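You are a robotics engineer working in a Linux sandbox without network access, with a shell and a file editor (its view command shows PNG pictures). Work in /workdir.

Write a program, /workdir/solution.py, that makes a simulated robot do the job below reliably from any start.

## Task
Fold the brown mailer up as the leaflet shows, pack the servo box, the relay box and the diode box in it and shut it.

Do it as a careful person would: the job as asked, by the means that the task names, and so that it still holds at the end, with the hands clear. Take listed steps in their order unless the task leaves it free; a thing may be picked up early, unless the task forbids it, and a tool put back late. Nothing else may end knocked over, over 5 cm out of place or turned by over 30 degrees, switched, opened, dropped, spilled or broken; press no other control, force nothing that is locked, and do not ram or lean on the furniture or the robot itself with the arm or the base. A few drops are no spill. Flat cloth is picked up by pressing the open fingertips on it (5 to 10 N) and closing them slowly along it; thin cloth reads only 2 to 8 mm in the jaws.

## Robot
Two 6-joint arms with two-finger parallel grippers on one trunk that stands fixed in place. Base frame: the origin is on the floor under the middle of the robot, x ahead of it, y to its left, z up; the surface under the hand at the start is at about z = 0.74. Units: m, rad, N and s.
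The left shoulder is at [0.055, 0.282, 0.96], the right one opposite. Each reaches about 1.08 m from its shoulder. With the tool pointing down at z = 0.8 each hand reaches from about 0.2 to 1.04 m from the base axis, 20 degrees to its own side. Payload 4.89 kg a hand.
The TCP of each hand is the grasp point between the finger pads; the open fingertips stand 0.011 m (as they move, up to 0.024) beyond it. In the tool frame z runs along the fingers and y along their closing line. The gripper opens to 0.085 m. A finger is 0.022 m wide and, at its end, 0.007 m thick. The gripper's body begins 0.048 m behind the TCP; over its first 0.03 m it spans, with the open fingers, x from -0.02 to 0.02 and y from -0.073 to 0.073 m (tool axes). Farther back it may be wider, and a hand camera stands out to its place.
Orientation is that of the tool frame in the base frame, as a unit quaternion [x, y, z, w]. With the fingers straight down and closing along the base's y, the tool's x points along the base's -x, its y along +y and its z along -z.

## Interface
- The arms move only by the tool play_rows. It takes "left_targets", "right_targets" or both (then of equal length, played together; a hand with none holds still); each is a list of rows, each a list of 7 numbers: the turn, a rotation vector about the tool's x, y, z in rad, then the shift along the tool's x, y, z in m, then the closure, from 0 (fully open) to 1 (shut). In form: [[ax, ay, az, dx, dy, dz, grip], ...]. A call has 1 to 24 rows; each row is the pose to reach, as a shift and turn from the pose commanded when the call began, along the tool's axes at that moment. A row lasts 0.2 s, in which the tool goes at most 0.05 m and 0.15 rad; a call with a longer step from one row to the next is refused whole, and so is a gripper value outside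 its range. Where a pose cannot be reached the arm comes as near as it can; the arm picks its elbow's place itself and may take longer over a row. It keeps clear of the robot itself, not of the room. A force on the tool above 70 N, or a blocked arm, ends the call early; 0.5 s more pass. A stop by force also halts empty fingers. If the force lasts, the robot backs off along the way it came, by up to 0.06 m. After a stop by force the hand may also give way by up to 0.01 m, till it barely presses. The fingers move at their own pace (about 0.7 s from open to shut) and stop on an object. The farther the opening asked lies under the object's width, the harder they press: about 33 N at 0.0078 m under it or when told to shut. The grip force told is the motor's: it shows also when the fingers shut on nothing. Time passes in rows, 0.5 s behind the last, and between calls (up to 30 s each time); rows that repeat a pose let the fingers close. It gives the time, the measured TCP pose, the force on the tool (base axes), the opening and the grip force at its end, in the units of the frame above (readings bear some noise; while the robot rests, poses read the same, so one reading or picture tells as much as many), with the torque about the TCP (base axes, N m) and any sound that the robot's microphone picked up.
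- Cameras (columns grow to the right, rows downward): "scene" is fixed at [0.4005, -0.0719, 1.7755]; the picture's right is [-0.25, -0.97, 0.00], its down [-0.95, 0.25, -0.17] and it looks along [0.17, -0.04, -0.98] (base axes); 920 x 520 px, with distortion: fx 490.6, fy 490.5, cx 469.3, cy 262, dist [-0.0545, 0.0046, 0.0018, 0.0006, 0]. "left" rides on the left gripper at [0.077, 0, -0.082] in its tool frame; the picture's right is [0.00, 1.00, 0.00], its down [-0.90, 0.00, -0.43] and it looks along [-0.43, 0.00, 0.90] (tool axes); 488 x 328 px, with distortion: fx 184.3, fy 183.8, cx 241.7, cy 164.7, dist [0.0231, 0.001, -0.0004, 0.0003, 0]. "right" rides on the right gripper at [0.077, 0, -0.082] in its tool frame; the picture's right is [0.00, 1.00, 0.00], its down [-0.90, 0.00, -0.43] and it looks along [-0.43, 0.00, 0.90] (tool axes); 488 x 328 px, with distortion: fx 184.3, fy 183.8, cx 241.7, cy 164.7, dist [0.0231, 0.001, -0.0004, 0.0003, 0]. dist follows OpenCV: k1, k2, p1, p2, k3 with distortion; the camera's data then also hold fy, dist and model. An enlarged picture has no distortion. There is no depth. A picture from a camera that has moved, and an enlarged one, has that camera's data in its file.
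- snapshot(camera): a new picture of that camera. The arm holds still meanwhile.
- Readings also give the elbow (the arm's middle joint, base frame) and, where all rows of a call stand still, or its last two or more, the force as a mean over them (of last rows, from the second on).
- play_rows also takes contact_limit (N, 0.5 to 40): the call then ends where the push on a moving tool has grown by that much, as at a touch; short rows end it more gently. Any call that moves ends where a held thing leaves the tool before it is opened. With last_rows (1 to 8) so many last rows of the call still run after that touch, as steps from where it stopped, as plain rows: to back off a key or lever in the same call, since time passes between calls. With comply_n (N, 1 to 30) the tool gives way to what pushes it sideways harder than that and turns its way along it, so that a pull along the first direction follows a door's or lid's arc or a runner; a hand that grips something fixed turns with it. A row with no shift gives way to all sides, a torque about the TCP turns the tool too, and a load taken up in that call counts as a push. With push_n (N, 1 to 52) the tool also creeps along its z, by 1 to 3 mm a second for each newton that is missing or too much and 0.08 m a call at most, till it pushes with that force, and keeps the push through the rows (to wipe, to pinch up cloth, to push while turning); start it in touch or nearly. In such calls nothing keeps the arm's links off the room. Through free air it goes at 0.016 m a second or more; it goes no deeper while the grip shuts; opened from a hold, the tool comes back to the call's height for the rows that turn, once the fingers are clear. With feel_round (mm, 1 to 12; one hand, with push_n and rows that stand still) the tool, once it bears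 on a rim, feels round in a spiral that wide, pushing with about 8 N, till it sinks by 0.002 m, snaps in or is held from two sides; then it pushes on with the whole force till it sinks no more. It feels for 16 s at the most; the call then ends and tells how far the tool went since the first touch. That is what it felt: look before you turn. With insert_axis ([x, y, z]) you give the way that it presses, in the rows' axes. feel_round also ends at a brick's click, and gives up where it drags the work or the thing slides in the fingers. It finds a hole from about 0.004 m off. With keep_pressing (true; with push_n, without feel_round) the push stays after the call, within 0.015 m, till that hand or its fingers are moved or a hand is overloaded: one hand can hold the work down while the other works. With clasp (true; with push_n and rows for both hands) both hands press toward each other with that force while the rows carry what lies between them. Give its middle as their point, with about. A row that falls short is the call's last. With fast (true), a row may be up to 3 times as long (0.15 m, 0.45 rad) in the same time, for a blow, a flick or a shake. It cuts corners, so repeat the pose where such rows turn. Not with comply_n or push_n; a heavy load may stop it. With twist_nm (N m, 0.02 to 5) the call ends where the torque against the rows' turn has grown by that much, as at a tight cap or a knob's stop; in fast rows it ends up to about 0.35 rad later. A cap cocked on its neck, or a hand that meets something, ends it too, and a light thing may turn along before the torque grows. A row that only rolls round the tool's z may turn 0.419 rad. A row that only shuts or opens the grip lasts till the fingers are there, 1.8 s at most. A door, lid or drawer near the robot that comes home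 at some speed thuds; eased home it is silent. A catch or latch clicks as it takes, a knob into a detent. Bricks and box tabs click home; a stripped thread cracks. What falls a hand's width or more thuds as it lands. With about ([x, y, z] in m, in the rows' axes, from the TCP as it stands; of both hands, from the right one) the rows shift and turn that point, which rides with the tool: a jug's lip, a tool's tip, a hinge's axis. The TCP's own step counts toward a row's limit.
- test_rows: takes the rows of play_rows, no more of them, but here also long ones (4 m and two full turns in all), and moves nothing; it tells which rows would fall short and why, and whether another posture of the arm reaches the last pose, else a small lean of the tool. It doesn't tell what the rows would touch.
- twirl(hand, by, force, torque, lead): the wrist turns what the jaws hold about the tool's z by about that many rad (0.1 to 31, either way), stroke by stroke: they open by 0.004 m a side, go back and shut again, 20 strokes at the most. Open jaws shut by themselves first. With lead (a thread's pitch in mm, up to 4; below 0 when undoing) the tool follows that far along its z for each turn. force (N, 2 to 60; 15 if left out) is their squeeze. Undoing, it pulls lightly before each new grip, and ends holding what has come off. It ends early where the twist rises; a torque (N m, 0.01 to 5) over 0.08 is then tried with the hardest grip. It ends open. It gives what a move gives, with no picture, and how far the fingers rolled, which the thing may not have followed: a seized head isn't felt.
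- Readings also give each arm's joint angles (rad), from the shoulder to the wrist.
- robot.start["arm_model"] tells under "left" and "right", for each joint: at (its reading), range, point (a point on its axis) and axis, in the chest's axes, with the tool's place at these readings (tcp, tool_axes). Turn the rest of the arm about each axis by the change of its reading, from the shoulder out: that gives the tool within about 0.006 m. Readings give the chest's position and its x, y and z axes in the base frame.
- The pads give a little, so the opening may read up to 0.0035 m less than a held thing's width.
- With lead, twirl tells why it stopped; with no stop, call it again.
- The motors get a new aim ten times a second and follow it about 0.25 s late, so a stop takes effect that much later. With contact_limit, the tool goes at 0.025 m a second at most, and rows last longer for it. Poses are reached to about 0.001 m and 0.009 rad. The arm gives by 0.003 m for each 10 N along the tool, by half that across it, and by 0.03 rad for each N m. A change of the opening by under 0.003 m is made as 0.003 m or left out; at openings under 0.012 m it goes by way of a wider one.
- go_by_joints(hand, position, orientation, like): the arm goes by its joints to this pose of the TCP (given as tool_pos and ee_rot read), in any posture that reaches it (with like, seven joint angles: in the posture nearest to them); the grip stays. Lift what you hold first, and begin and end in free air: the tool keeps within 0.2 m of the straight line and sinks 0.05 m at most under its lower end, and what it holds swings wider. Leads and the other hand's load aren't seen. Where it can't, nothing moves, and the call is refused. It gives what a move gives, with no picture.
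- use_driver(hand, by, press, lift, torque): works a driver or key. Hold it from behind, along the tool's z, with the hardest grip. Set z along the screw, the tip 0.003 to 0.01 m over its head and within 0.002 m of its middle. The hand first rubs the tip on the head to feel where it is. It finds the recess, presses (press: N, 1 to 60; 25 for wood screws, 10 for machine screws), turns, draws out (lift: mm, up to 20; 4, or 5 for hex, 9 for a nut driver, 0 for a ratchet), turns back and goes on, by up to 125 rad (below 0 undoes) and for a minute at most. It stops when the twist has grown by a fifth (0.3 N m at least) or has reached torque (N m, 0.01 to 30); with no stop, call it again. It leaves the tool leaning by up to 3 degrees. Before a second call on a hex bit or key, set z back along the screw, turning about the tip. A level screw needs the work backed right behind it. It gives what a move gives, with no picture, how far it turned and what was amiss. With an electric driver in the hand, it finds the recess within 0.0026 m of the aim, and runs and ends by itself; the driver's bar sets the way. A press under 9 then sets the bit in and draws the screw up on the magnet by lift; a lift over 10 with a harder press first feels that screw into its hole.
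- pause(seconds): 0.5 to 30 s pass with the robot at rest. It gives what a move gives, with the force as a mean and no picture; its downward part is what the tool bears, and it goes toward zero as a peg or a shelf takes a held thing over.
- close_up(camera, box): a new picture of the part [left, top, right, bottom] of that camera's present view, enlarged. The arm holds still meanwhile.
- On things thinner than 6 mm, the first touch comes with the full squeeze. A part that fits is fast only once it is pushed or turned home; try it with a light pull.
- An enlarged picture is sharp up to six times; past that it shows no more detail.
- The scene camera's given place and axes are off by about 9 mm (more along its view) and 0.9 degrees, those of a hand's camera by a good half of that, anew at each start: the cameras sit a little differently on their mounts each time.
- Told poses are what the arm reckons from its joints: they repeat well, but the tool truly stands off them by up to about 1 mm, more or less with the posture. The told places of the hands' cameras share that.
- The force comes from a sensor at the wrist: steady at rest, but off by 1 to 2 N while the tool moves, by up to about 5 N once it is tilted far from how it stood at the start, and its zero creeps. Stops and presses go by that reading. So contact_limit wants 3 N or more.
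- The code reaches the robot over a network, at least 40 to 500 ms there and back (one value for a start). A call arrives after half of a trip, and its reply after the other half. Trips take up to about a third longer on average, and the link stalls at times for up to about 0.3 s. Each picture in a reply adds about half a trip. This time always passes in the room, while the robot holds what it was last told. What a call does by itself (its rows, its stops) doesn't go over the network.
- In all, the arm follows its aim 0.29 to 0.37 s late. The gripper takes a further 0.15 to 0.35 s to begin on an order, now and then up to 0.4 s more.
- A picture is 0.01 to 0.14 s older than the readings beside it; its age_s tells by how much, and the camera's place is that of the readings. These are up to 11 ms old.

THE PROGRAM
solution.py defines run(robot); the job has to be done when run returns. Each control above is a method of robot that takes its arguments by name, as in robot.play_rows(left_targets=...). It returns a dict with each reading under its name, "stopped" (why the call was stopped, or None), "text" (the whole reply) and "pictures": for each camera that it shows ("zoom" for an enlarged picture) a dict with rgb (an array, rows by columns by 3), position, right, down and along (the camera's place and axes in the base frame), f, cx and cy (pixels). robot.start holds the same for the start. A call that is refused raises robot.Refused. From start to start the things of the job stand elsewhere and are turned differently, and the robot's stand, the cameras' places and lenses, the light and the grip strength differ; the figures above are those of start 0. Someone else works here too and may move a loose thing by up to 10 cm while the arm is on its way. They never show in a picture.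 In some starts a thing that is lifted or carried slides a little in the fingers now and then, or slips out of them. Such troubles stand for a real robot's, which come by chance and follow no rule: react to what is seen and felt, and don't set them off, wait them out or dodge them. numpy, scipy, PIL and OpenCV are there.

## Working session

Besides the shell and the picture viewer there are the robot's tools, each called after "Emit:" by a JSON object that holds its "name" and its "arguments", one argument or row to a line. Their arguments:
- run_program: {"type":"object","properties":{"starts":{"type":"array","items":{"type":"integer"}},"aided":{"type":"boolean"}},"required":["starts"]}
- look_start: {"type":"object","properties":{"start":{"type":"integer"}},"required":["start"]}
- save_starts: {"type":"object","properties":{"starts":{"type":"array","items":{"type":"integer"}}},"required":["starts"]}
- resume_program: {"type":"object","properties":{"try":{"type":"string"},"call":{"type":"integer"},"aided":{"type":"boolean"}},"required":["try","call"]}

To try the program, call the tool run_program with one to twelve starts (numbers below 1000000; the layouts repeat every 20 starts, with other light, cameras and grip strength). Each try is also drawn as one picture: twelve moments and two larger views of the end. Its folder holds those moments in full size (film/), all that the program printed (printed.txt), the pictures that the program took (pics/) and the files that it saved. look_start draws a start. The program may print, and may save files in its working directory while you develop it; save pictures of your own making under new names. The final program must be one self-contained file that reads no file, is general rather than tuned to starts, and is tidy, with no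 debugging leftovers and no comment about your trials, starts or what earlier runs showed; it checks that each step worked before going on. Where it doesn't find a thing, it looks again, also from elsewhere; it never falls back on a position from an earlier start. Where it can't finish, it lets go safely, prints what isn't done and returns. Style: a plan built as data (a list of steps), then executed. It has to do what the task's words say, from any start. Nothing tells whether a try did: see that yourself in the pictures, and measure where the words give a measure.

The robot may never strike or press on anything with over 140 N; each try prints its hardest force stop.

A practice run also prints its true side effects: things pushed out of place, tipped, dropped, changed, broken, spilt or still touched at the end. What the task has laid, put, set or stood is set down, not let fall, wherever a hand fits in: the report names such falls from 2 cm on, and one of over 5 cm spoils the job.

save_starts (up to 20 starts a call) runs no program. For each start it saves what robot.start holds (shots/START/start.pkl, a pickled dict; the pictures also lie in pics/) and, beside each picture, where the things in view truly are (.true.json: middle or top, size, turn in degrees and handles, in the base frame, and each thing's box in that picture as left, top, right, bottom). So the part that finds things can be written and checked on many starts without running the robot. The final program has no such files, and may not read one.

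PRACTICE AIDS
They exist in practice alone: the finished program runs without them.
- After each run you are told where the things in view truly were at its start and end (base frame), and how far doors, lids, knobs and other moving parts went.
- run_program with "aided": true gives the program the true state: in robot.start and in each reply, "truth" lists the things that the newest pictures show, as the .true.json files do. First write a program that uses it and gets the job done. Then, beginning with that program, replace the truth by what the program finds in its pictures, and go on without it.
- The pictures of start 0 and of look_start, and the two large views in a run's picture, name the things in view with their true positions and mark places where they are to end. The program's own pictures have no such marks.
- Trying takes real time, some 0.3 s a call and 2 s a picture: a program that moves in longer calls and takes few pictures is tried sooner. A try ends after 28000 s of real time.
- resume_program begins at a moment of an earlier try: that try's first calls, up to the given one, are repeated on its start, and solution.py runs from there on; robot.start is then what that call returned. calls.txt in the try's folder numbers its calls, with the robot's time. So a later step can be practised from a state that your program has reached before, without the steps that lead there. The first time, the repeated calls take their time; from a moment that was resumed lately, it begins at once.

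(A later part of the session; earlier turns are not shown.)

```bash
cd /workdir && ls runs | tail -15 && cat runs/040_start16/log.txt | cut -c1-200 | sed -n 1,330p
```

```text
032_start16
033_start16
034_start0
034_start12
034_start16
035_start0
036_start0
036_start12
036_start16
037_start0
038_start0
039_start0
040_start0
040_start12
040_start16
STEP 0 call 0 t 0 find the mailer and the boxes
 TRY 1
  LOOK 4 blank (403.2,-26.6,-129.5)   | err -9.7,7.8,-0.0
  work place [410. -60.]
STEP 1 call 4 t 2 set the relay box aside
 TRY 1
     5 5 l* [-407.5 -353.8  300.1] w85.2 F[ 0.   0.3 -0.1] r [212.8 183.8 298.6] w85.2 F[-0.2  0.4  0.5] 
     6 8 r* [195.5 159.2 131.1] w85.2 F[-0.   0.6  0.6] l [-407.5 -353.8  300.1] w85.2 F[0.6 0.6 0.1] 
  BOX 7 relay box True [ 396.3 -278.7  152.5] (36, 62, 21) 0.94 err [-5.7 -5.7  0.5] tilt 0
     8 9 r* [199.5 167.6  61.2] w85.2 F[-0.2  0.6  0.2] l [-407.6 -353.7  300.1] w85.2 F[0.  0.4 0.2] 
  BOX 9 relay box True [ 396.5 -278.2  150.5] (36, 62, 21) 0.87 err [-5.5 -5.2 -1.5] tilt 0
     10 11 r* [197.6 168.4  32.3] w60.0 F[-0.1  0.2  0.4] l [-407.6 -353.9  300.1] w85.2 F[0.2 0.5 0.1] 
     11 12 r* [197.5 168.3  11.7] w60.0 F[0.3 0.1 0.7] l [-407.5 -353.8  300.1] w85.2 F[ 0.1  0.3 -0.1] 
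     12 14 r* [197.6 168.2   7.9] w35.6 F[0.3 0.1 0.4] l [-407.5 -353.8  300.1] w85.2 F[ 0.3  0.6 -0.1] 
     13 18 r* [368.6 302.3  17. ] w35.6 F[-0.4  0.6  0. ] l [-407.5 -353.6  300.1] w85.2 F[0.2 0.2 0.2] 
     14 19 r* [368.3 302.6   7.6] w35.6 F[-0.3  0.7  0.7] l [-407.5 -353.8  300.1] w85.2 F[ 0.3  0.1 -0.3] 
   STOP 14 stopped in row 1 (right hand): the force on the tool changed by as much as was asked; the 
     15 20 r* [368.3 302.6   8.6] w43.6 F[0.3 0.5 0.6] l [-407.5 -353.8  300.1] w85.2 F[ 0.1  0.1 -0.1] 
     16 21 r* [368.5 303.   69. ] w43.6 F[0.2 0.3 0.2] l [-407.5 -353.8  300.1] w85.2 F[0.2 0.3 0. ] 
     17 22 r* [369.  302.2 130.6] w85.2 F[-0.2  0.5 -0.1] l [-407.5 -353.8  300.1] w85.2 F[-0.2  0.5 -0.2] 
  BOX 18 relay box True [ 391.  -492.9   90.5] (36, 62, 21) 0.93 err [-8.   3.1  0.5] tilt 0
STEP 2 call 18 t 22 set the diode box aside
 TRY 1
     19 25 r* [112.1 316.3 131.1] w85.2 F[-0.   0.6  0.4] l [-407.6 -353.9  300.1] w85.2 F[0.  0.8 0.3] 
  BOX 20 diode box True [ 566.  -309.4  115. ] (36, 62, 21) 0.90 err [-8.  -1.4  1. ] tilt 0
     21 26 r* [113.8 318.6  60.9] w85.2 F[-0.3  0.4  0.6] l [-407.6 -353.7  300.1] w85.2 F[-0.2  0.4  0.2] 
  BOX 22 diode box True [ 566.8 -308.5  114.5] (36, 62, 21) 0.89 err [-7.2 -0.5  0.5] tilt 0
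     23 28 r* [113.5 318.1  32.8] w60.0 F[-0.   0.5  0.4] l [-407.5 -353.8  300.1] w85.2 F[-0.1  0.6  0.6] 
     24 29 r* [113.4 318.2  12.4] w60.0 F[-0.   0.6  0.2] l [-407.5 -353.8  300.1] w85.2 F[0.4 0.6 0.1] 
     25 31 r* [113.5 318.    8.2] w35.2 F[-0.1  0.8  0.4] l [-407.5 -353.8  300.1] w85.2 F[0.3 0.5 0.2] 
     26 35 r* [455.8 373.   19.2] w35.2 F[-0.2  0.2  0.1] l [-407.5 -353.5  300.1] w85.2 F[-0.1  0.6  0.3] 
     27 37 r* [455.9 373.    8.1] w35.2 F[-0.5  0.4  0.7] l [-407.5 -353.8  300.1] w85.2 F[0.1 0.6 0. ] 
   STOP 27 stopped in row 1 (right hand): the force on the tool changed by as much as was asked; the 
     28 38 r* [455.9 373.    9.2] w43.6 F[0.  0.1 0.3] l [-407.5 -353.8  300.1] w85.2 F[0.1 0.2 0.2] 
     29 39 r* [455.5 372.6  69.1] w43.6 F[ 0.1 -0.  -0.2] l [-407.5 -353.8  300.1] w85.2 F[0.  0.1 0.1] 
     30 40 r* [455.7 373.  130.9] w85.2 F[ 0.2  0.2 -0.2] l [-407.5 -353.8  300.1] w85.2 F[-0.4  0.5  0.2] 
  BOX 31 diode box True [ 390.1 -605.1   90. ] (36, 62, 21) 0.90 err [-8.9  2.9  0. ] tilt 0
STEP 3 call 31 t 40 set the servo box aside
 TRY 1
     32 45 r* [-282.9    4.6  132.2] w85.2 F[-0.3  0.2  0.6] l [-407.7 -353.9  300. ] w85.2 F[-0.1  0.9  0.3] 
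  BOX 33 servo box True [576.7 201.8  87.5] (36, 62, 21) 0.91 err [-7.3  2.8  0.5] tilt 0
     34 46 r* [-286.9    0.6   61.1] w85.2 F[-0.1  0.3  0.5] l [-407.6 -353.9  300.1] w85.2 F[0.1 0.7 0.3] 
  BOX 35 servo box True [590.3 167.9  84.5] (36, 62, 21) 0.92 err [-7.7  7.9  4.5] tilt 0
     36 48 r* [-269.1   32.3  130. ] w85.2 F[0.1 0.3 0.1] l [-407.4 -353.6  300.2] w85.2 F[ 0.5  0.5 -0.2] 
  BOX 37 servo box True [597.8 140.5  77. ] (36, 62, 21) 0.91 err [-7.2  2.5  1. ] tilt 0
     38 49 r* [-252.9   56.8   61.9] w85.2 F[-0.2  0.2  0.4] l [-407.6 -353.7  300.1] w85.2 F[0.1 0.8 0.1] 
  BOX 39 servo box True [599.8 143.3  77. ] (36, 62, 21) 0.91 err [-5.2  5.3  1. ] tilt 0
     40 50 r* [-256.4   55.9   32.9] w60.4 F[0.1 0.3 0.4] l [-407.5 -353.8  300.1] w85.2 F[0.2 0.8 0.4] 
     41 52 r* [-256.1   56.    11.8] w60.4 F[-0.2  0.5  0.3] l [-407.5 -353.8  300.1] w85.2 F[0.1 0.6 0.1] 
     42 54 r* [-256.    56.     7.8] w35.6 F[-0.5  0.3  0.3] l [-407.5 -353.8  300.1] w85.2 F[ 0.2  0.3 -0.1] 
     43 60 r* [290.9 246.2  19.8] w35.6 F[-0.2  0.7  0.1] l [-407.6 -353.6  300.1] w85.2 F[0.  0.4 0.3] 
     44 61 r* [290.8 246.4   8.7] w35.6 F[0.1 0.3 0.4] l [-407.6 -353.7  300.1] w85.2 F[0.3 0.4 0.3] 
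     45 62 r* [290.8 246.2   9.7] w43.6 F[ 0.3 -0.   0.7] l [-407.5 -353.8  300.1] w85.2 F[0.4 0.8 0.5] 
     46 63 r* [291.1 246.1  69.1] w43.6 F[ 0.   0.3 -0.1] l [-407.5 -353.8  300.1] w85.2 F[0.5 0.8 0.4] 
     47 65 r* [290.  246.1 131. ] w84.8 F[0.3 0.4 0.2] l [-407.5 -353.8  300.1] w85.2 F[0.4 0.7 0.8] 
  BOX 48 servo box True [ 396.7 -396.8   89.5] (36, 62, 21) 0.93 err [-8.3  3.2 -0.5] tilt 0
STEP 4 call 48 t 65 find the mailer again
 TRY 1
     49 67 l* [-250.  -198.   298.3] w85.2 F[0.1 0.5 0. ] r* [212.2 184.2 297.7] w84.8 F[ 0.1 -0.  -0.2] 
  LOOK 52 blank (403.2,-26.6,-129.5)   | err -9.3,8.4,-0.0
STEP 5 call 52 t 67 move the mailer to the work place
 TRY 1
     53 71 l* [-150.3   78.6    8.4] w0.0 F[-0.5  0.1  0. ] r* [150.3  78.1   9.3] w0.0 F[-0.4  0.7  0.3] 
     54 72 l* [-151.6   77.5    0.2] w0.0 F[0.4 0.6 0.8] r* [151.6  77.3  -0.1] w0.4 F[-0.3 -0.6  7. ] 
   STOP 54 stopped in row 3 (right hand): the force on the tool passed its limit at 70 N (the reading
     55 74 l* [-152.2   78.2    2. ] w9.6 F[-1.7  0.4  3.3] r [151.8  77.4  -0.1] w0.0 F[-0.   0.6  0.4] 
     56 75 l* [-151.5   78.1  130.3] w10.0 F[ 0.2 -0.2  0.1] r [151.8  77.4  -0.1] w0.0 F[0.4 0.7 0.7] 
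     57 76 r* [151.8  78.3   0. ] w10.0 F[-0.4  0.7  1.2] l [-151.6   78.1  130.4] w10.0 F[-0.  -0.1 -0.2] 
     58 78 r* [152.3  77.8 129.8] w10.0 F[0.1 0.6 0.1] l [-151.3   78.1  130.5] w10.0 F[-0.   0.6  0. ] 
     59 80 l* [-249.2 -197.7  298.6] w85.2 F[0.2 0.2 0.4] r* [213.  184.2 298.4] w85.2 F[-0.2  0.4 -0.4] 
  LOOK 62 blank (400.3,-28.7,-130.0)   | err -9.7,7.7,-0.0
 TRY 2
     63 84 l* [-151.4   76.3    6.9] w0.0 F[0.  0.4 0.3] r* [152.6  77.9   8.9] w0.0 F[-0.1  0.3  0.7] 
     64 85 l* [-151.4   78.2    0.9] w0.0 F[ 0.4 -1.2  5.6] r* [152.   77.9  -0.3] w0.0 F[2.6 0.8 5.8] 
     65 87 l* [-139.8   78.6    5.6] w0.0 F[-6.9  0.1  0.5] r* [139.7  77.3   3.3] w0.0 F[6.3 0.4 0.6] 
     66 90 l* [-139.4    9.9    4.5] w0.0 F[-5.1 -4.4  0.8] r* [ 74.4 190.    4.6] w0.0 F[5.3 4.6 0.5] 
     67 91 l* [-146.8    4.1    3.3] w0.0 F[0.4 0.  0.2] r* [ 81.9 195.5   2.8] w0.0 F[0.  0.6 0.4] 
     68 92 l* [-146.7    3.5   80. ] w0.0 F[0.5 0.2 0.4] r* [ 82.3 195.2  79.4] w0.0 F[0.4 0.  0.2] 
     69 95 l* [-251.3 -198.   300.1] w85.2 F[-0.1  0.2  0. ] r* [206.8 186.3 299.8] w85.2 F[ 0.1  0.2 -0.1] 
  LOOK 72 blank (418.4,-59.8,-90.2)   | err -6.2,3.5,-0.7
STEP 6 call 72 t 95 calibrate the cameras
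 TRY 1
     73 97 l* [-150.5   39.9  219.3] w85.2 F[ 0.2  0.4 -0.3] r* [150.3  39.4 219.5] w85.2 F[0.4 1.2 0.3] 
     76 100 l* [-139.7   70.1  120.1] w85.2 F[ 0.5  0.  -0.4] r* [139.8  70.3 120.2] w85.2 F[0.6 1.2 0.5] 
     79 103 l* [-164.7  -49.6  169.2] w85.2 F[ 0.4  0.6 -0.2] r* [164.5 -50.1 170. ] w85.2 F[ 0.3  1.  -0.2] 
  LOOK 82 calibrated (418.4,-59.8,-90.2)   | err -0.2,-0.6,-0.1
  mounts {'scene': array([-8.5,  8.6, -0.6,  2.4,  2.2, -2.7]), 'left': array([-6.3,  4.3, -4.7, -2.8, -0.8,  2.8]), 'right': array([-7.7, -3.7,  0.8, -3.4,  2.6,  9.7])}
STEP 7 call 82 t 103 raise the front wall
 TRY 1
     83 106 l* [15.7 24.  13.7] w0.0 F[ 0.6 -0.2 -0.9] r [159.9 -57.6 169.9] w85.2 F[0.4 1.2 0. ] 
     84 107 l* [15.6 24.3  5.5] w0.0 F[-2.1 -5.7 24.5] r [159.8 -58.  170.1] w85.2 F[0.3 1.6 0. ] 
     85 108 r* [165.  -49.9 170.6] w85.2 F[ 0.3  0.9 -0.1] l [15.6 24.3  5.4] w0.0 F[-2.2 -6.4 25.5] 
  LOOK 88 look (418.3,-60.0,-90.2)   | err -0.2,-0.7,-0.1
     89 111 r* [  24.6 -130.9    5.2] w0.0 F[-0.1 -0.1  0.5] l [16.1 24.2  5.4] w0.0 F[-2.1 -5.9 25.6] 
     90 112 r* [  24.7 -129.6    0. ] w0.0 F[0.3 1.6 3. ] l [16.2 24.2  5.4] w0.0 F[-2.2 -5.7 25.4] 
     91 114 r* [  25.4 -121.5    0. ] w0.0 F[  1.3 -12.4   6.4] l [16.2 25.4  5.4] w0.0 F[-1.  -1.9 23.4] 
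     92 117 r* [ 25.5 -91.1  51. ] w0.0 F[ 2.7 -7.6  6.5] l [16.3 26.9  5.4] w0.0 F[-1.4  0.3 26.3] 
     93 119 r* [ 45.4 -43.2  43.9] w0.0 F[-0.9 -2.3  2.7] l [16.3 26.9  5.4] w0.0 F[-0.4 -0.2 26.6] 
     94 122 r* [  45.8 -115.4   99.8] w0.0 F[ 0.6  0.1 -0.1] l [16.3 26.9  5.4] w0.0 F[-0.9 -0.  26.6] 
     95 124 r* [164.9 -50.  170.2] w85.2 F[ 0.8  1.  -0.8] l [16.3 26.9  5.4] w0.0 F[-1.1 -0.  26. ] 
  LOOK 98 look (421.0,-60.4,-90.1) FW=58  | err -0.2,-0.7,-0.2
STEP 8 call 98 t 124 break the back crease
 TRY 1
     99 125 l* [16.5 21.8 54.4] w0.0 F[ 0.4 -0.2 -1.2] r [164.5 -52.9 170. ] w85.2 F[ 0.5  0.8 -0.3] 
     100 127 l* [-5.4 82.1 11.3] w0.0 F[ 1.1  0.1 -0.9] r [164.7 -53.  170. ] w85.2 F[ 0.3  0.6 -0.3] 
     101 128 l* [-5.  82.   4.6] w0.0 F[-1.5 -5.2 21.3] r [164.6 -53.5 170.3] w85.2 F[0.4 0.8 0. ] 
     102 129 r* [164.9 -50.2 169.5] w85.2 F[ 0.5  0.8 -0.2] l [-5.  82.   4.6] w0.0 F[-1.4 -4.9 21.6] 
  LOOK 105 look (420.2,-60.0,-90.2) FW=57  | err -0.1,-0.7,-0.0
     106 133 r* [ 40.4 -61.9  35.5] w69.6 F[0.3 0.1 0.3] l [-4.9 82.8  4.6] w0.0 F[-0.7 -2.4 21.1] 
     107 135 r* [ 40.4 -54.1  35.4] w3.2 F[ 0.2 -0.6  0.7] l [-4.9 82.8  4.6] w0.0 F[-0.4 -1.4 20.8] 
     108 140 r* [ 40.9 -32.1  84.8] w3.2 F[ 3.8  2.4 -0.6] l [-5.  83.7  5. ] w0.0 F[-0.6 -0.9 20.1] 
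     109 141 l* [-4.5 82.6 55.3] w0.0 F[ 0.8  0.3 -1.2] r [ 39.7 -32.4  85.2] w2.8 F[-0.3  0.9  0.3] 
     110 144 l* [-169.9   -0.1  110.8] w85.2 F[ 1.3  0.4 -0.7] r [ 39.8 -32.5  85.2] w2.8 F[-0.4  0.6  0.8] 
     111 146 r* [ 39.8 -52.9  36.9] w2.8 F[1.  0.3 1.2] l [-169.9   -0.   110.8] w85.2 F[ 1.9  0.4 -0.7] 
  LOOK 114 look (421.8,-59.7,-90.3) FW=89 BW=18 tilt 1 | err -0.3,-0.8,-0.1
     115 148 l* [-144.9   -0.9   10.3] w85.2 F[ 0.6  0.6 -0.7] r [ 40.1 -54.3  36.8] w2.8 F[0.6 0.8 0.9] 
     116 149 l* [-144.8   -0.3    7.5] w85.6 F[ 1.3 -4.3 23.3] r [ 40.2 -54.5  36.6] w2.8 F[-0.2  1.  -0.3] 
     117 151 r* [ 40.7 -54.9  45. ] w70.4 F[0.2 0.5 0. ] l [-144.8   -0.2    7.5] w85.6 F[ 1.5 -4.1 25.5] 
     118 153 r* [ 40.6 -55.9 124.9] w70.4 F[ 0.2  0.7 -0.2] l [-144.8   -0.2    7.4] w85.6 F[ 1.1 -4.2 25.7] 
     119 155 r* [164.9 -49.5 170.1] w85.2 F[ 0.4  1.2 -0.6] l [-144.8   -0.1    7.4] w85.6 F[ 1.3 -4.  25.9] 
  LOOK 122 look (421.9,-59.6,-90.4) FW=58 BW=18  | err -0.4,-0.8,-0.1
STEP 9 call 122 t 155 raise the back wall
 TRY 1
     123 159 r* [-19.3 282.6  46.3] w0.0 F[0.3 0.4 0. ] l [-144.7   -0.3    7.4] w85.6 F[ 1.2 -3.7 26. ] 
     124 160 r* [-19.4 268.8  47.2] w0.0 F[0.1 4.5 1.4] l [-144.7   -0.3    7.4] w85.6 F[ 1.2 -3.3 26. ] 
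     125 166 r* [-19.6 -77.1 123.5] w0.0 F[0.8 1.3 0.7] l [-144.7   -0.2    7.4] w85.6 F[ 1.5 -2.8 25.7] 
     126 170 r* [160.1  80.3 250.4] w0.0 F[0.2 0.4 0. ] l [-144.7   -0.1    7.4] w85.6 F[ 1.6 -2.6 26.6] 
     127 172 r* [165.  -49.8 170.5] w84.8 F[0.8 1.1 0. ] l [-144.7   -0.1    7.4] w85.6 F[ 1.6 -1.8 24.8] 
  LOOK 130 look (421.3,-59.6,-90.5) FW=57 BW=62  | err 0.2,-0.6,-0.1
STEP 10 call 130 t 172 set the back wall upright
 TRY 1
     131 176 r* [68.3 90.5 24.7] w0.0 F[-1.6  2.2  1.4] l [-144.8    0.2    7.2] w85.6 F[ 1.1 -2.5 26. ] 
     132 179 r* [35.8 30.9 35.3] w0.0 F[1.3 2.6 2.2] l [-144.8    0.2    7.2] w85.6 F[ 1.3 -1.6 25.5] 
     133 180 r* [35.6 26.4 29.7] w0.0 F[-1.5  4.4 15.8] l [-144.8    0.3    7.2] w85.6 F[ 2.  -2.  25.2] 
     134 182 r* [35.3 25.1 25.2] w0.0 F[-0.4  3.9 26.8] l [-144.8    0.3    7.2] w85.6 F[ 1.5 -1.4 24.5] 
     135 183 r* [35.4 25.1 21.6] w0.0 F[ 0.2  3.2 34.4] l [-144.8    0.3    7.2] w85.6 F[ 1.5 -0.8 24.3] 
     136 184 r* [35.3 25.1 18.9] w0.0 F[ 0.2  2.4 38. ] l [-144.8    0.2    7.2] w85.6 F[ 1.9 -1.2 24.5] 
     137 185 r* [35.3 23.5 15.6] w0.0 F[ 0.3 -1.2 37.1] l [-144.8    0.2    7.2] w85.6 F[ 1.6 -0.9 24.6] 
     138 190 r* [200.7  60.5 129.8] w0.0 F[ 0.4  1.1 -0.2] l [-144.8    0.4    7.2] w85.6 F[ 1.  -1.3 26.2] 
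     139 192 r* [165.  -50.3 169. ] w85.2 F[ 0.3  1.5 -0.9] l [-144.8    0.4    7.2] w85.6 F[ 1.2 -1.4 24.7] 
  LOOK 142 look (421.7,-59.5,-90.5) FW=56 BW=89 LBE=-29  | err -0.1,-0.7,-0.1 LBE+29
STEP 11 call 142 t 192 set the front wall upright
 TRY 1
     143 195 r* [  29.  -120.1   33.6] w0.0 F[-0.1  0.5  0.4] l [-144.6   -0.     7.2] w85.6 F[ 1.5 -1.5 25.3] 
     144 198 r* [ 30.9 -28.8  37.3] w0.0 F[ 0.8 -2.7  1. ] l [-144.7    0.3    7.1] w85.6 F[ 1.4 -0.9 24.6] 
     145 200 r* [ 30.  -18.8  30.9] w0.0 F[ 1.5 -8.2 12. ] l [-144.4    0.3    6.9] w86.0 F[ 2.8  0.  23.5] 
     146 202 r* [ 30.  -15.9  27.3] w0.0 F[ 3.9 -9.1 21.5] l [-144.4    0.2    6.9] w86.0 F[ 2.5 -0.3 24.1] 
     147 203 r* [ 29.9 -14.1  23.9] w0.0 F[ 4.5 -8.1 27. ] l [-144.4    0.2    6.9] w86.0 F[ 2.9 -0.4 24. ] 
     148 204 r* [ 29.8 -12.3  21.1] w0.0 F[ 4.9 -5.1 26.3] l [-144.4    0.2    6.8] w86.0 F[ 2.5 -0.3 23.9] 
     149 205 r* [ 29.7 -10.5  16.1] w0.0 F[ 1.4  1.3 25.9] l [-144.4    0.2    6.8] w86.0 F[ 3.1 -0.1 24.3] 
     150 208 r* [ 30.2 -84.6  99.2] w0.0 F[ 0.4  0.5 -0.2] l [-144.4    0.4    6.8] w86.0 F[ 2.6 -0.5 24.8] 
     151 210 r* [164.5 -50.1 170.6] w85.2 F[ 0.7  1.2 -0.2] l [-144.4    0.4    6.8] w86.0 F[ 2.7 -1.  24.7] 
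  LOOK 154 look (426.1,-59.1,-89.2) FW=90 BW=88 LFE=-33 LBE=-29 RFE=-33  | err -0.2,-0.5,-0.0 LFE+33 RFE+31
STEP 12 call 154 t 210 fold the right back ear in
 TRY 1
     155 214 r* [ 95.8 100.9  16.8] w0.0 F[0.3 2.6 0.2] l [-144.1   -0.7    6.8] w86.0 F[ 2.7 -0.3 25.1] 
     156 219 r* [50.4 28.1 14.8] w0.0 F[ 2.   0.8 -0.5] l [-144.1   -0.8    6.8] w86.0 F[ 2.4 -0.6 24.9] 
     157 220 r* [48.2 33.5 15.1] w0.0 F[ 1.6  1.3 -0.5] l [-144.1   -0.8    6.8] w86.0 F[ 2.4 -0.9 25.1] 
     158 223 r* [155.4  29.   58.6] w0.0 F[0.6 2.5 0. ] l [-144.1   -0.8    6.8] w86.0 F[ 2.2 -1.1 25.5] 
     159 225 r* [164.6 -50.6 169.6] w85.2 F[0.7 1.4 0. ] l [-144.1   -0.7    6.8] w86.0 F[ 2.1 -0.6 24.2] 
  LOOK 162 look (426.0,-59.1,-89.2) FW=90 BW=79 LFE=-33 LBE=-29 RFE=-33  | err -0.4,-0.5,-0.1
STEP 13 call 162 t 225 fold the right front ear in
 TRY 1
     163 228 r* [  93.2 -100.1   30.4] w0.0 F[0.  0.5 0.2] l [-144.    -0.8    6.8] w86.0 F[ 2.3 -0.8 24.4] 
     164 234 r* [ 48.5 -32.8  14. ] w0.0 F[ 0.7  3.3 -0.2] l [-144.    -0.8    6.8] w86.0 F[ 2.6 -1.  24.5] 
     165 236 r* [153.2 -34.2  58.2] w0.0 F[ 0.3  2.1 -0.2] l [-144.    -0.8    6.8] w86.0 F[ 2.7 -0.5 23.7] 
     166 238 r* [165.5 -49.9 170.6] w85.2 F[ 0.8  1.2 -0.5] l [-144.1   -0.8    6.8] w86.0 F[ 2.2 -1.  24.5] 
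  LOOK 169 look (426.0,-59.0,-89.2) FW=82 BW=79 LFE=-33 LBE=-29 RFE=85 RBE=86  | err -0.3,-0.4,-0.1 RFE-20
STEP 14 call 169 t 238 fold the left back ear in
 TRY 1
< truncated lines 186-192 >
....3] 
     179 256 l* [-48.3  33.4  14.9] w0.0 F[3.  1.1 0.7] r [144.4   0.2   7. ] w85.6 F[-1.2 -1.4 25.3] 
     180 259 l* [-155.2   29.2   58.4] w0.0 F[ 2.6  1.6 -0.4] r [144.4   0.3   7. ] w85.6 F[-1.4 -1.6 25.9] 
     181 261 l* [-165.7  -49.4  170.8] w85.2 F[0.9 0.5 0.1] r [144.4   0.3   7. ] w85.6 F[-1.1 -1.4 26.1] 
  LOOK 184 look (426.0,-58.9,-89.2) FW=82 BW=77 LFE=-33 LBE?=-29 RFE=85 RBE=86  | err 0.1,-0.5,-0.1
STEP 15 call 184 t 261 fold the left front ear in
 TRY 1
     185 264 l* [-92.3 -99.9  30.2] w0.0 F[0.1 0.4 0.5] r [144.4   0.4   7. ] w85.6 F[-1.6 -1.2 25. ] 
     186 269 l* [-48.1 -33.   13.6] w0.0 F[ 0.5  1.6 -0.6] r [144.2   0.6   6.9] w85.6 F[-1.5 -0.8 25. ] 
     187 272 l* [-154.1  -34.5   58. ] w0.0 F[ 2.5  1.4 -0.9] r [144.2   0.6   6.9] w85.6 F[-1.4 -1.  25.4] 
     188 274 l* [-164.6  -50.7  170.5] w84.8 F[ 0.8  0.6 -0.2] r [144.2   0.6   6.8] w85.6 F[-1.6 -0.7 24.8] 
  LOOK 191 look (426.0,-59.1,-89.3) FW=83 BW=77 LFE=85 LBE?=82 RFE=85 RBE=86  | err 0.2,-0.5,-0.1 LFE-15
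STEP 16 call 191 t 274 square the front and back walls
 TRY 1
     192 278 l* [-18.7 159.8 177. ] w0.0 F[0.5 0.5 0.7] r [144.1   0.7   6.8] w85.6 F[-1.6 -0.6 24.7] 
     193 281 l* [-20.7  27.  187.8] w0.0 F[0.3 1.9 0.7] r [144.1   0.8   6.8] w85.6 F[-1.5 -0.5 24.5] 
     194 284 l* [-150.1  -69.9  149.2] w0.0 F[0.  0.9 1.2] r [144.    0.8   6.7] w85.6 F[-1.8 -0.5 24.5] 
     195 286 l* [ -29.5 -119.8   32. ] w0.0 F[0.6 0.1 0.1] r [144.    0.9   6.7] w85.6 F[-2.3  0.2 24. ] 
     196 288 l* [-31.2 -59.5  45.7] w0.0 F[-0.9 -4.9  1.9] r [144.9   1.6   6.6] w85.6 F[-0.8  2.  23.4] 
     197 290 l* [-30.6 -84.3  99.6] w0.0 F[1.5 0.9 0.7] r [144.9   1.6   6.5] w86.0 F[-0.6  1.2 24.5] 
     198 292 l* [-164.2  -50.3  170.4] w85.2 F[ 1.   0.6 -0.3] r [144.9   1.6   6.5] w86.0 F[-0.7  1.2 23.4] 
  LOOK 201 look (429.0,-59.9,-90.0) FW=90 BW=89 LFE=85 LBE?=82 RFE=85 RBE=86  | err 0.2,-0.6,-0.3
STEP 17 call 201 t 292 roll the left side wall in
 TRY 1
     202 296 l* [-230.2   -7.     5.5] w0.0 F[0.4 0.3 0.8] r [144.1   0.5   6.5] w86.0 F[-0.5  1.1 24.2] 
     203 297 l* [-229.2   -6.2   -0.1] w0.0 F[-1.2 -1.2  5.2] r [144.1   0.5   6.5] w86.0 F[-0.7  1.6 23.5] 
     204 298 l* [-219.5   -6.2    0. ] w0.0 F[-5.2 -1.8  3.6] r [144.1   0.5   6.5] w86.0 F[-0.3  1.8 23.8] 
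     205 301 l* [-195.4   -6.1   68.8] w0.0 F[0.4 0.4 0.6] r [144.2   0.5   6.5] w86.0 F[-0.5  1.3 23.7] 
     206 304 l* [-228.5   -6.     1.9] w0.0 F[0.7 0.4 0.7] r [144.2   0.5   6.5] w86.0 F[-0.6  1.5 23.5] 
     207 309 l* [-162.    -6.2   95.2] w0.0 F[0.2 0.2 0.5] r [144.3   0.5   6.5] w86.0 F[ 0.2  1.2 23.6] 
     208 311 l* [-149.2   -5.6  105.4] w0.0 F[-0.2  0.5  0.2] r [144.3   0.5   6.5] w86.0 F[ 0.   1.2 24. ] 
     209 316 l* [-48.9  -6.3  65.1] w0.0 F[0.8 0.4 0.8] r [144.3   0.4   6.5] w86.0 F[ 0.1  1.5 23.5] 
     210 320 l* [-73.3  -6.6  27.6] w45.6 F[1.1 1.1 0.9] r [144.3   0.3   6.5] w86.0 F[ 0.   0.8 23.9] 
     211 322 l* [-85.9  -6.2  21.7] w18.8 F[1.2 1.  0.8] r [144.3   0.3   6.5] w86.0 F[ 0.2  1.  24.1] 
     212 323 l* [-86.7  -5.8  21.1] w14.8 F[1.4 1.2 1.3] r [144.3   0.3   6.5] w86.0 F[ 0.2  0.5 24. ] 
     213 325 l* [-84.2  -5.9  20.7] w10.0 F[1.1 0.4 1.4] r [144.3   0.3   6.5] w86.0 F[-0.1  1.  23.1] 
     214 326 l* [-84.6  -5.6  13.8] w10.0 F[1.  0.8 1.4] r [144.3   0.3   6.5] w86.0 F[ 0.2  1.  23.7] 
     215 328 l* [-86.3  -5.9  21.1] w31.2 F[0.7 1.  0.8] r [144.3   0.4   6.4] w86.0 F[ 0.3  0.7 24.3] 
     216 329 l* [-86.6  -5.8  99. ] w31.2 F[0.8 0.6 0.5] r [144.3   0.4   6.4] w86.0 F[ 0.7  0.9 23.8] 
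     217 331 l* [-164.6  -49.6  170.3] w85.2 F[ 1.   0.5 -0.5] r [144.3   0.3   6.5] w86.0 F[ 0.4  0.5 24.5] 
  LOOK 220 look (428.3,-60.2,-89.8) FW=90 BW=88 LFE=85 LBE?=82 RFE=85 RBE=86  | err -0.3,-0.6,-0.0
 TRY 2
     221 334 l* [-229.9   -6.7    4.6] w0.0 F[0.6 0.7 0.8] r [143.9   0.5   6.5] w86.0 F[ 0.3  1.  23.2] 
     222 335 l* [-228.6   -6.3    0.1] w0.0 F[1.4 0.3 3.5] r [143.9   0.5   6.5] w86.0 F[ 0.1  1.  23.7] 
     223 336 l* [-219.5   -6.3    0. ] w0.0 F[-6.1  0.   4.4] r [143.9   0.5   6.5] w86.0 F[ 0.5  0.5 23.1] 
     224 340 l* [-195.9   -6.5   70. ] w0.0 F[-2.2 -0.6  0.4] r [144.    0.5   6.5] w86.0 F[ 0.7  1.2 23.8] 
     225 342 l* [-228.6   -6.5    2.6] w0.0 F[ 0.5 -0.1  1.1] r [144.    0.4   6.5] w86.0 F[ 0.4  0.7 24. ] 
     226 348 l* [-162.9   -6.7   96.8] w0.0 F[-2.1 -0.4  0.6] r [144.    0.5   6.5] w86.0 F[ 0.6  0.9 23.5] 
     227 349 l* [-149.9   -6.3  106.4] w0.0 F[-1.4  0.7  0.9] r [144.    0.5   6.5] w86.0 F[ 0.6  0.8 23.5] 
     228 354 l* [-49.1  -6.4  67.3] w0.0 F[-0.4  0.7  2.6] r [144.    0.4   6.5] w86.0 F[ 0.8  0.7 23.7] 
     229 358 l* [-73.3  -6.4  28.9] w45.2 F[2.5 1.2 1.4] r [144.    0.4   6.5] w86.0 F[ 0.2  1.  23.6] 
     230 361 l* [-85.9  -6.6  22.5] w18.8 F[1.4 0.8 0.5] r [143.9   0.4   6.5] w86.0 F[ 0.7  0.5 23.3] 
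   STOP 230 stopped in row 5 (left hand): the held thing left the tool; the commanded pose is now the 
     231 362 l* [-85.8  -6.   21.9] w18.8 F[1.  0.8 0.6] r [143.9   0.4   6.5] w86.0 F[ 0.3  0.7 23.9] 
     232 364 l* [-86.8  -6.1  21.9] w15.2 F[3.3 0.8 0.3] r [143.9   0.4   6.5] w86.0 F[ 0.6  0.3 24.1] 
     233 365 l* [-85.8  -6.   22.9] w14.0 F[-4.8  1.6  3.7] r [144.    0.4   6.5] w86.0 F[ 1.1  0.5 23.7] 
     234 366 l* [-85.9  -5.9  19.4] w14.8 F[-8.1 -0.1 13.2] r [144.1   0.4   6.4] w86.0 F[ 1.9 -0.4 24.8] ['heard: click, click']
     235 368 l* [-86.4  -6.   22.1] w30.8 F[1.2 0.8 0. ] r [144.1   0.6   6.4] w86.0 F[ 1.4 -0.  25.6] 
     236 369 l* [-86.8  -5.6  99.8] w30.8 F[1.1 0.7 0.8] r [144.1   0.6   6.4] w86.0 F[ 1.8  0.1 24.9] 
     237 371 l* [-164.   -50.1  170.3] w85.2 F[1.4 0.3 0.1] r [144.    0.6   6.4] w86.0 F[ 1.5  0.3 24.9] 
  LOOK 240 look (427.8,-60.3,-89.6) FW=89 BW=88 LFE=90 LBE?=82 LOW=90 LWT=80 RFE=85 RBE=86  | err 0.2,-0.1,-0.1 LFE-6 LOW+11
STEP 18 call 240 t 371 roll the right side wall in
 TRY 1
     241 374 l* [-94.  -18.5  63.6] w43.6 F[1.3 0.8 0.1] r [143.9   0.6   6.3] w86.0 F[ 1.4  0.2 25.1] 
     242 376 l* [-94.1 -17.5  55.5] w45.2 F[-0.8 -1.5 26.1] r [143.9   0.5   6.4] w86.0 F[ 1.8  0.5 25.2] 
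     243 377 r* [142.6  -1.3  58.4] w85.2 F[ 0.5  1.5 -0.2] l [-94.2 -17.7  55.3] w45.6 F[-0.3 -0.8 28.9] 
     244 379 r* [164.5 -49.9 171.3] w85.2 F[ 0.6  1.2 -0.3] l [-94.3 -17.7  55.3] w46.0 F[-0.8 -1.5 29. ] 
  LOOK 247 look (427.9,-60.1,-89.5) FW=89 BW=88 LFE?=90 LBE=90 LOW=90 LWT=80 LIW=100 RFE=85 RBE?=86  | err -0.2,-0.7,-0.1 LBE-8
     248 382 r* [229.5  -5.9   4.8] w0.0 F[0.2 0.7 0.3] l [-94.3 -17.5  55.2] w46.0 F[-0.5 -1.  28.4] 
     249 383 r* [228.5  -6.3  -0.1] w0.0 F[0.3 0.1 0.3] l [-94.3 -17.6  55.2] w46.0 F[-1.4 -1.4 29.5] 
     250 384 r* [228.6  -5.9  -0.2] w0.0 F[ 0.3 -0.7  8.7] l [-94.3 -17.6  55.2] w46.0 F[-0.3 -0.6 28.5] 
     251 386 r* [220.5  -5.7   0. ] w0.0 F[6.6 0.5 0.8] l [-94.3 -17.6  55.2] w46.0 F[-0.9 -0.9 28.4] 
     252 389 r* [195.9  -5.5  69.6] w0.0 F[3.4 0.1 0.9] l [-94.4 -17.6  55. ] w46.0 F[-1.3 -0.4 28.4] 
     253 391 r* [229.   -6.    2.5] w0.0 F[0.2 0.7 0.2] l [-94.4 -17.7  55. ] w46.4 F[-2.9 -0.5 29.2] 
     254 397 r* [162.7  -5.2  96.4] w0.0 F[1.5 0.8 0.8] l [-94.4 -17.6  54.9] w46.4 F[-2.8 -0.7 29.3] 
     255 398 r* [149.7  -5.6 106. ] w0.0 F[ 1.1  0.4 -0.4] l [-94.4 -17.6  54.9] w46.4 F[-3.  -0.3 29.3] 
     256 403 r* [48.9 -5.9 66.7] w0.0 F[0.8 1.7 1.9] l [-94.4 -17.6  54.9] w46.4 F[-2.6 -0.8 28.9] 
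     257 407 r* [73.3 -6.  28.6] w44.8 F[0.2 0.4 2.4] l [-94.4 -17.6  54.7] w46.0 F[-1.  -0.5 29.3] 
     258 410 r* [84.8 -5.3 25.6] w22.0 F[-3.6 -0.3  6. ] l [-94.5 -17.7  54.6] w46.0 F[-0.8 -0.3 28.9] 
     259 412 r* [87.  -5.3 23.5] w14.4 F[0.3 1.8 0.2] l [-94.6 -17.6  54.6] w46.4 F[-1.  -0.6 29. ] 
   STOP 259 stopped in row 2 (right hand): the held thing left the tool; the commanded pose is now the
     260 413 r* [87.1 -5.3 23.3] w14.8 F[1.1 0.8 4.2] l [-94.5 -17.6  54.5] w46.0 F[-0.4 -0.4 28.5] 
     261 415 r* [86.6 -5.4 23. ] w14.4 F[8.4 3.5 3.7] l [-94.7 -17.6  54.6] w46.4 F[-1.7 -0.5 28.9] 
     262 416 r* [86.9 -5.3 19.8] w15.6 F[10.4  0.8 15.6] l [-94.6 -17.7  54.6] w46.4 F[-1.4 -0.7 28.8] 
     263 418 r* [86.4 -5.9 21.9] w30.8 F[-0.4  0.2 -0.1] l [-94.7 -17.6  54.6] w46.4 F[-1.3 -0.4 28.7] 
     264 419 r* [ 86.9  -6.4 100. ] w30.8 F[ 0.3  0.8 -0.6] l [-94.7 -17.6  54.6] w46.4 F[-1.5 -0.3 28.8] 
     265 421 r* [164.7 -49.2 169.4] w85.2 F[ 0.4  1.5 -0.9] l [-94.7 -17.6  54.6] w46.4 F[-0.9 -0.5 28.6] 
  LOOK 268 look (429.1,-61.0,-89.1) FW=89 BW=88 LFE?=90 LBE=90 LOW=90 LWT=80 LIW=100 RFE=90 RBE?=86 RWT=70  | err -0.2,-1.0,-0.1 LBE-4 RFE-5 RWT-30
 TRY 2
     269 424 r* [230.3  -6.7   5.5] w0.0 F[0.1 0.3 0.3] l [-95.7 -18.2  54.4] w46.4 F[-0.9 -0.6 28.3] 
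     270 425 r* [229.3  -5.1  -0.1] w0.0 F[0.1 0.5 4. ] l [-96.2 -18.   53.5] w46.4 F[-2.7 -0.2 25.4] 
     271 427 r* [218.8  -5.6   0. ] w0.0 F[0.3 0.3 0. ] l [-96.1 -17.9  53.3] w47.2 F[-2.9 -0.7 29. ] 
     272 428 r* [216.6  -5.6   0. ] w0.0 F[ 1.4 -0.2  1.9] l [-96.1 -17.9  53.3] w47.2 F[-3.5 -0.2 28.7] 
     273 428 r* [213.4  -5.8   0.2] w0.0 F[ 0.7  0.3 -0.3] l [-96.1 -17.9  53.3] w47.2 F[-3.1 -0.8 28.6] 
     274 432 r* [188.9  -5.7  64.6] w0.0 F[ 0.2  0.3 -0.2] l [-95.9 -17.9  53.2] w46.8 F[-2.7 -0.8 28.9] 
     275 435 r* [229.4  -5.8   2.5] w0.0 F[0.  0.2 0.5] l [-95.8 -17.9  53.2] w46.8 F[-2.3 -0.5 28.6] 
     276 440 r* [162.8  -5.5  95.5] w0.0 F[ 0.4  0.4 -0.1] l [-95.7 -17.8  53.1] w46.8 F[-2.1 -0.8 28.3] 
     277 442 r* [149.6  -4.9 105.6] w0.0 F[0.3 0.6 0.1] l [-95.7 -17.8  53.1] w46.8 F[-2.  -0.2 28.4] 
     278 447 r* [48.8 -4.7 65.2] w0.0 F[0.3 0.5 0.1] l [-95.8 -17.9  53.1] w46.8 F[-1.8 -0.3 28. ] 
     279 451 r* [73.4 -6.  27.8] w44.8 F[0.4 0.6 0. ] l [-95.7 -17.9  53. ] w46.8 F[-1.6 -0.1 27.4] 
     280 452 r* [86.1 -4.8 23.5] w18.4 F[0.7 0.2 5. ] l [-95.6 -17.9  53. ] w47.2 F[-3.  -0.4 28. ] 
     281 454 r* [86.7 -4.7 23.4] w16.4 F[ 1.  -0.   4.5] l [-95.6 -17.8  53. ] w47.2 F[-3.3 -0.2 28.1] 
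     282 456 r* [87.6 -4.7 23.1] w14.4 F[12.5  1.6  6.2] l [-95.8 -17.8  52.9] w47.2 F[-4.2 -0.  28.4] 
     283 458 r* [87.5 -4.9 17.6] w14.4 F[13.2  0.3 11.4] l [-95.9 -17.8  52.9] w47.2 F[-4.6  0.1 27.8] ['heard: click, click']
     284 460 r* [86.5 -5.4 21.5] w30.8 F[ 0.4 -0.1 -0.1] l [-95.8 -17.8  53. ] w47.2 F[-3.2 -0.3 28.8] 
     285 461 r* [86.4 -5.4 99.6] w30.8 F[ 0.1  0.5 -0.5] l [-95.8 -17.8  52.9] w47.2 F[-3.8  0.1 28.7] 
     286 463 r* [164.9 -49.5 169.8] w85.2 F[0.4 0.9 0.2] l [-95.7 -17.8  52.9] w47.2 F[-3.   0.  28.5] 
  LOOK 289 look (429.2,-62.0,-89.0) FW=89 BW=89 LFE?=90 LBE=90 LOW=90 LWT=80 LIW=100 RFE=90 RBE?=86 ROW=90 RWT=80 RIW?=99  | err 0.5,-0.7,-0.1 LBE-4 RFE-4 RWT-93
STEP 19 call 289 t 463 crease the tuck flap
 TRY 1
     290 467 r* [ 20.6  55.7 188. ] w60.0 F[0.4 0.7 0.4] l [-96.7 -17.6  52.9] w47.2 F[-2.5 -0.3 28.4] 
     291 469 r* [ 20.1  55.5 183.8] w2.8 F[1.3 0.5 2.6] l [-96.7 -17.6  52.9] w47.2 F[-2.2 -0.1 28.6] 
     292 471 r* [ 20.1  99.4 172.9] w3.2 F[2.3 0.2 3.6] l [-96.5 -19.   30.5] w42.8 F[-2.4  0.9  1.7] 
   STOP 292 stopped in row 6 (left hand): the held thing left the tool; the commanded pose is now the 
     293 475 r* [ 20.8  88.6 171.8] w3.2 F[3.2 1.2 0.8] l [-96.8 -19.2  30.1] w45.2 F[-0.7 -0.1 -2. ] 
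     294 479 r* [149.    0.1 239.3] w60.4 F[0.4 0.1 0.2] l [-96.1 -18.7  30.9] w45.2 F[ 1.5  0.9 -0.3] 
     295 481 r* [165.5 -49.8 170.3] w85.2 F[ 0.3  1.1 -0.1] l [-96.1 -18.8  30.9] w45.2 F[ 1.3  1.2 -0.1] 
  LOOK 298 look (449.0,-70.8,-86.2) FW=89 BW=90 TF=37 LFE?=90 LBE?=90 LOW=90 LWT=80 LIW=99 RFE=90 RBE?=86 ROW=90 RWT=80 RIW=99  | err 0.1,-0.2,0.2 TF-15 RFE-4
 TRY 2
     299 482 l* [-105.5  -33.3   90.3] w45.2 F[ 1.2  1.  -0.8] r [153.1 -77.6 170.1] w85.2 F[ 0.2  1.1 -0.2] 
     300 484 l* [-93.2 -17.6  64.7] w45.2 F[ 1.5  1.1 -0.4] r [153.2 -77.4 170.1] w85.2 F[ 0.5  1.4 -0.5] 
     301 486 l* [-93.6 -16.8  55.9] w45.6 F[-3.  -1.6 25.7] r [152.7 -78.1 170.4] w85.2 F[ 0.3  1.5 -0.2] 
     302 487 r* [165.3 -51.2 169.7] w85.2 F[ 0.4  1.1 -0.2] l [-93.5 -16.8  55.8] w46.0 F[-2.1 -1.8 29.7] 
  LOOK 305 look (449.0,-70.8,-86.2) FW=89 BW=90 TF=37 LFE?=90 LBE?=90 LOW=90 LWT=80 LIW=99 RFE=90 RBE?=86 ROW=90 RWT=80 RIW=99  | err -0.2,-0.8,0.1 RFE-5
     306 491 r* [ 19.5  41.1 184.2] w60.0 F[0.6 0.6 0.1] l [-93.4 -16.7  55.8] w46.0 F[-1.6 -1.6 29.3] 
     307 493 r* [ 20.   45.  179.1] w3.2 F[0.8 0.4 0.1] l [-93.4 -16.7  55.8] w46.0 F[-2.5 -1.4 29.7] 
     308 498 r* [ 20.2  89.1 171.7] w3.2 F[-1.  -1.1 -0.2] l [-94.  -16.6  55. ] w46.4 F[-2.4 -1.5 30.1] 
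     309 502 r* [150.2   0.7 239.7] w60.4 F[-0.2  0.2  0. ] l [-94.  -16.5  55. ] w46.4 F[-2.7 -1.3 29.9] 
     310 504 r* [165.4 -49.6 170.3] w85.2 F[0.6 1.2 0.5] l [-94.  -16.5  55. ] w46.4 F[-2.4 -0.9 29.5] 
  LOOK 313 look (449.2,-71.2,-85.9) FW=89 BW=89 LID=-22 TF?=37 LFE?=90 LBE?=90 LOW=90 LWT=80 LIW=99 RFE=90 RBE?=86 ROW=90 RWT=80 RIW?=99  | err 0.5,-1.1,0.1 RFE-4
STEP 20 call 313 t 504 pack the servo box
 TRY 1
     314 506 r* [321.  -75.9 130.8] w85.2 F[-0.1  0.1  0.5] l [-94.3 -16.3  54.9] w46.4 F[-1.8 -1.  29.5] 
  BOX 315 servo box True [ 402.9 -401.2   90. ] (36, 62, 21) 0.95 err [-2.1 -1.2  0. ] tilt 0
     316 508 r* [326.5 -69.8  61.3] w85.2 F[0.  0.6 0.3] l [-94.3 -16.3  54.9] w46.4 F[-2.1 -1.5 29.7] 
  BOX 317 servo box False [ 402.9 -401.2   90. ] (36, 62, 21) 0.95 err [-2.1 -1.2  0. ] tilt 0
     318 510 r* [ 322.4 -102.2  258.2] w85.2 F[-0.1  0.3 -0.3] l [-94.3 -16.3  54.9] w46.4 F[-1.8 -1.2 29.2] 
     321 512 r* [327.4 -71.3  33.4] w60.0 F[-0.   0.7  0.6] l [-94.3 -16.3  54.8] w46.4 F[-1.6 -0.8 29.8] 
     322 514 r* [327.6 -71.4  12.6] w60.0 F[0.1 0.3 0.2] l [-94.2 -16.3  54.8] w46.4 F[-1.6 -0.8 29.1] 
     323 516 r* [327.9 -70.6   9. ] w35.6 F[ 0.5 -0.   2.9] l [-94.2 -16.3  54.8] w46.4 F[-1.3 -0.3 29.2] 
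     324 520 r* [-18.2  12.7  20.6] w35.6 F[0.2 0.3 0.1] l [-94.1 -16.2  54.7] w46.4 F[-1.2 -0.6 29.3] 
     325 522 r* [-18.   11.7  11.7] w35.6 F[0.2 0.1 0.1] l [-94.1 -16.2  54.7] w46.4 F[-0.9 -0.4 29.1] 
   STOP 325 stopped in row 1 (right hand): the force on the tool changed by as much as was asked; the 
     326 523 r* [-17.8  13.1  13. ] w43.6 F[0.1 0.2 0.3] l [-94.2 -16.2  54.7] w46.4 F[-0.9 -0.4 29.2] 
     327 524 r* [-18.8  12.6  38.6] w43.6 F[ 0.4 -0.   0.2] l [-94.2 -16.2  54.7] w46.4 F[-0.9 -1.1 28.9] 
     328 526 r* [17.4 13.6 33.8] w0.0 F[-0.2  0.2  0. ] l [-94.2 -16.2  54.6] w46.4 F[-0.9 -0.2 28.9] 
     329 527 r* [18.4 13.1 14.5] w0.0 F[0.4 0.4 0.2] l [-94.1 -16.2  54.6] w46.4 F[-0.7 -0.4 28.9] 
     330 529 r* [-11.2  13.7  14.1] w0.0 F[ 0.5  0.2 -0.2] l [-94.1 -16.2  54.6] w46.4 F[-0.6 -0.5 28.9] 
     331 531 r* [  0.5 -15.1 100. ] w40.0 F[0.  0.3 0. ] l [-94.1 -16.2  54.6] w46.4 F[-0.6 -0.9 28.9] 
     332 533 r* [  9.3 -15.4 120.1] w85.2 F[-0.2  0.  -0.3] l [-94.1 -16.1  54.6] w46.4 F[-1.2 -0.8 28.6] 
     334 535 r* [165.4 -49.5 170.7] w85.2 F[ 0.6  1.  -0.6] l [-94.1 -16.2  54.5] w46.4 F[-0.6 -0.3 28.5] 
STEP 21 call 334 t 535 pack the relay box
 TRY 1
     335 537 r* [416.  -88.2 130.4] w85.2 F[0.  0.3 0. ] l [-94.1 -16.   54.4] w46.4 F[-1.4 -0.4 28.4] 
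```

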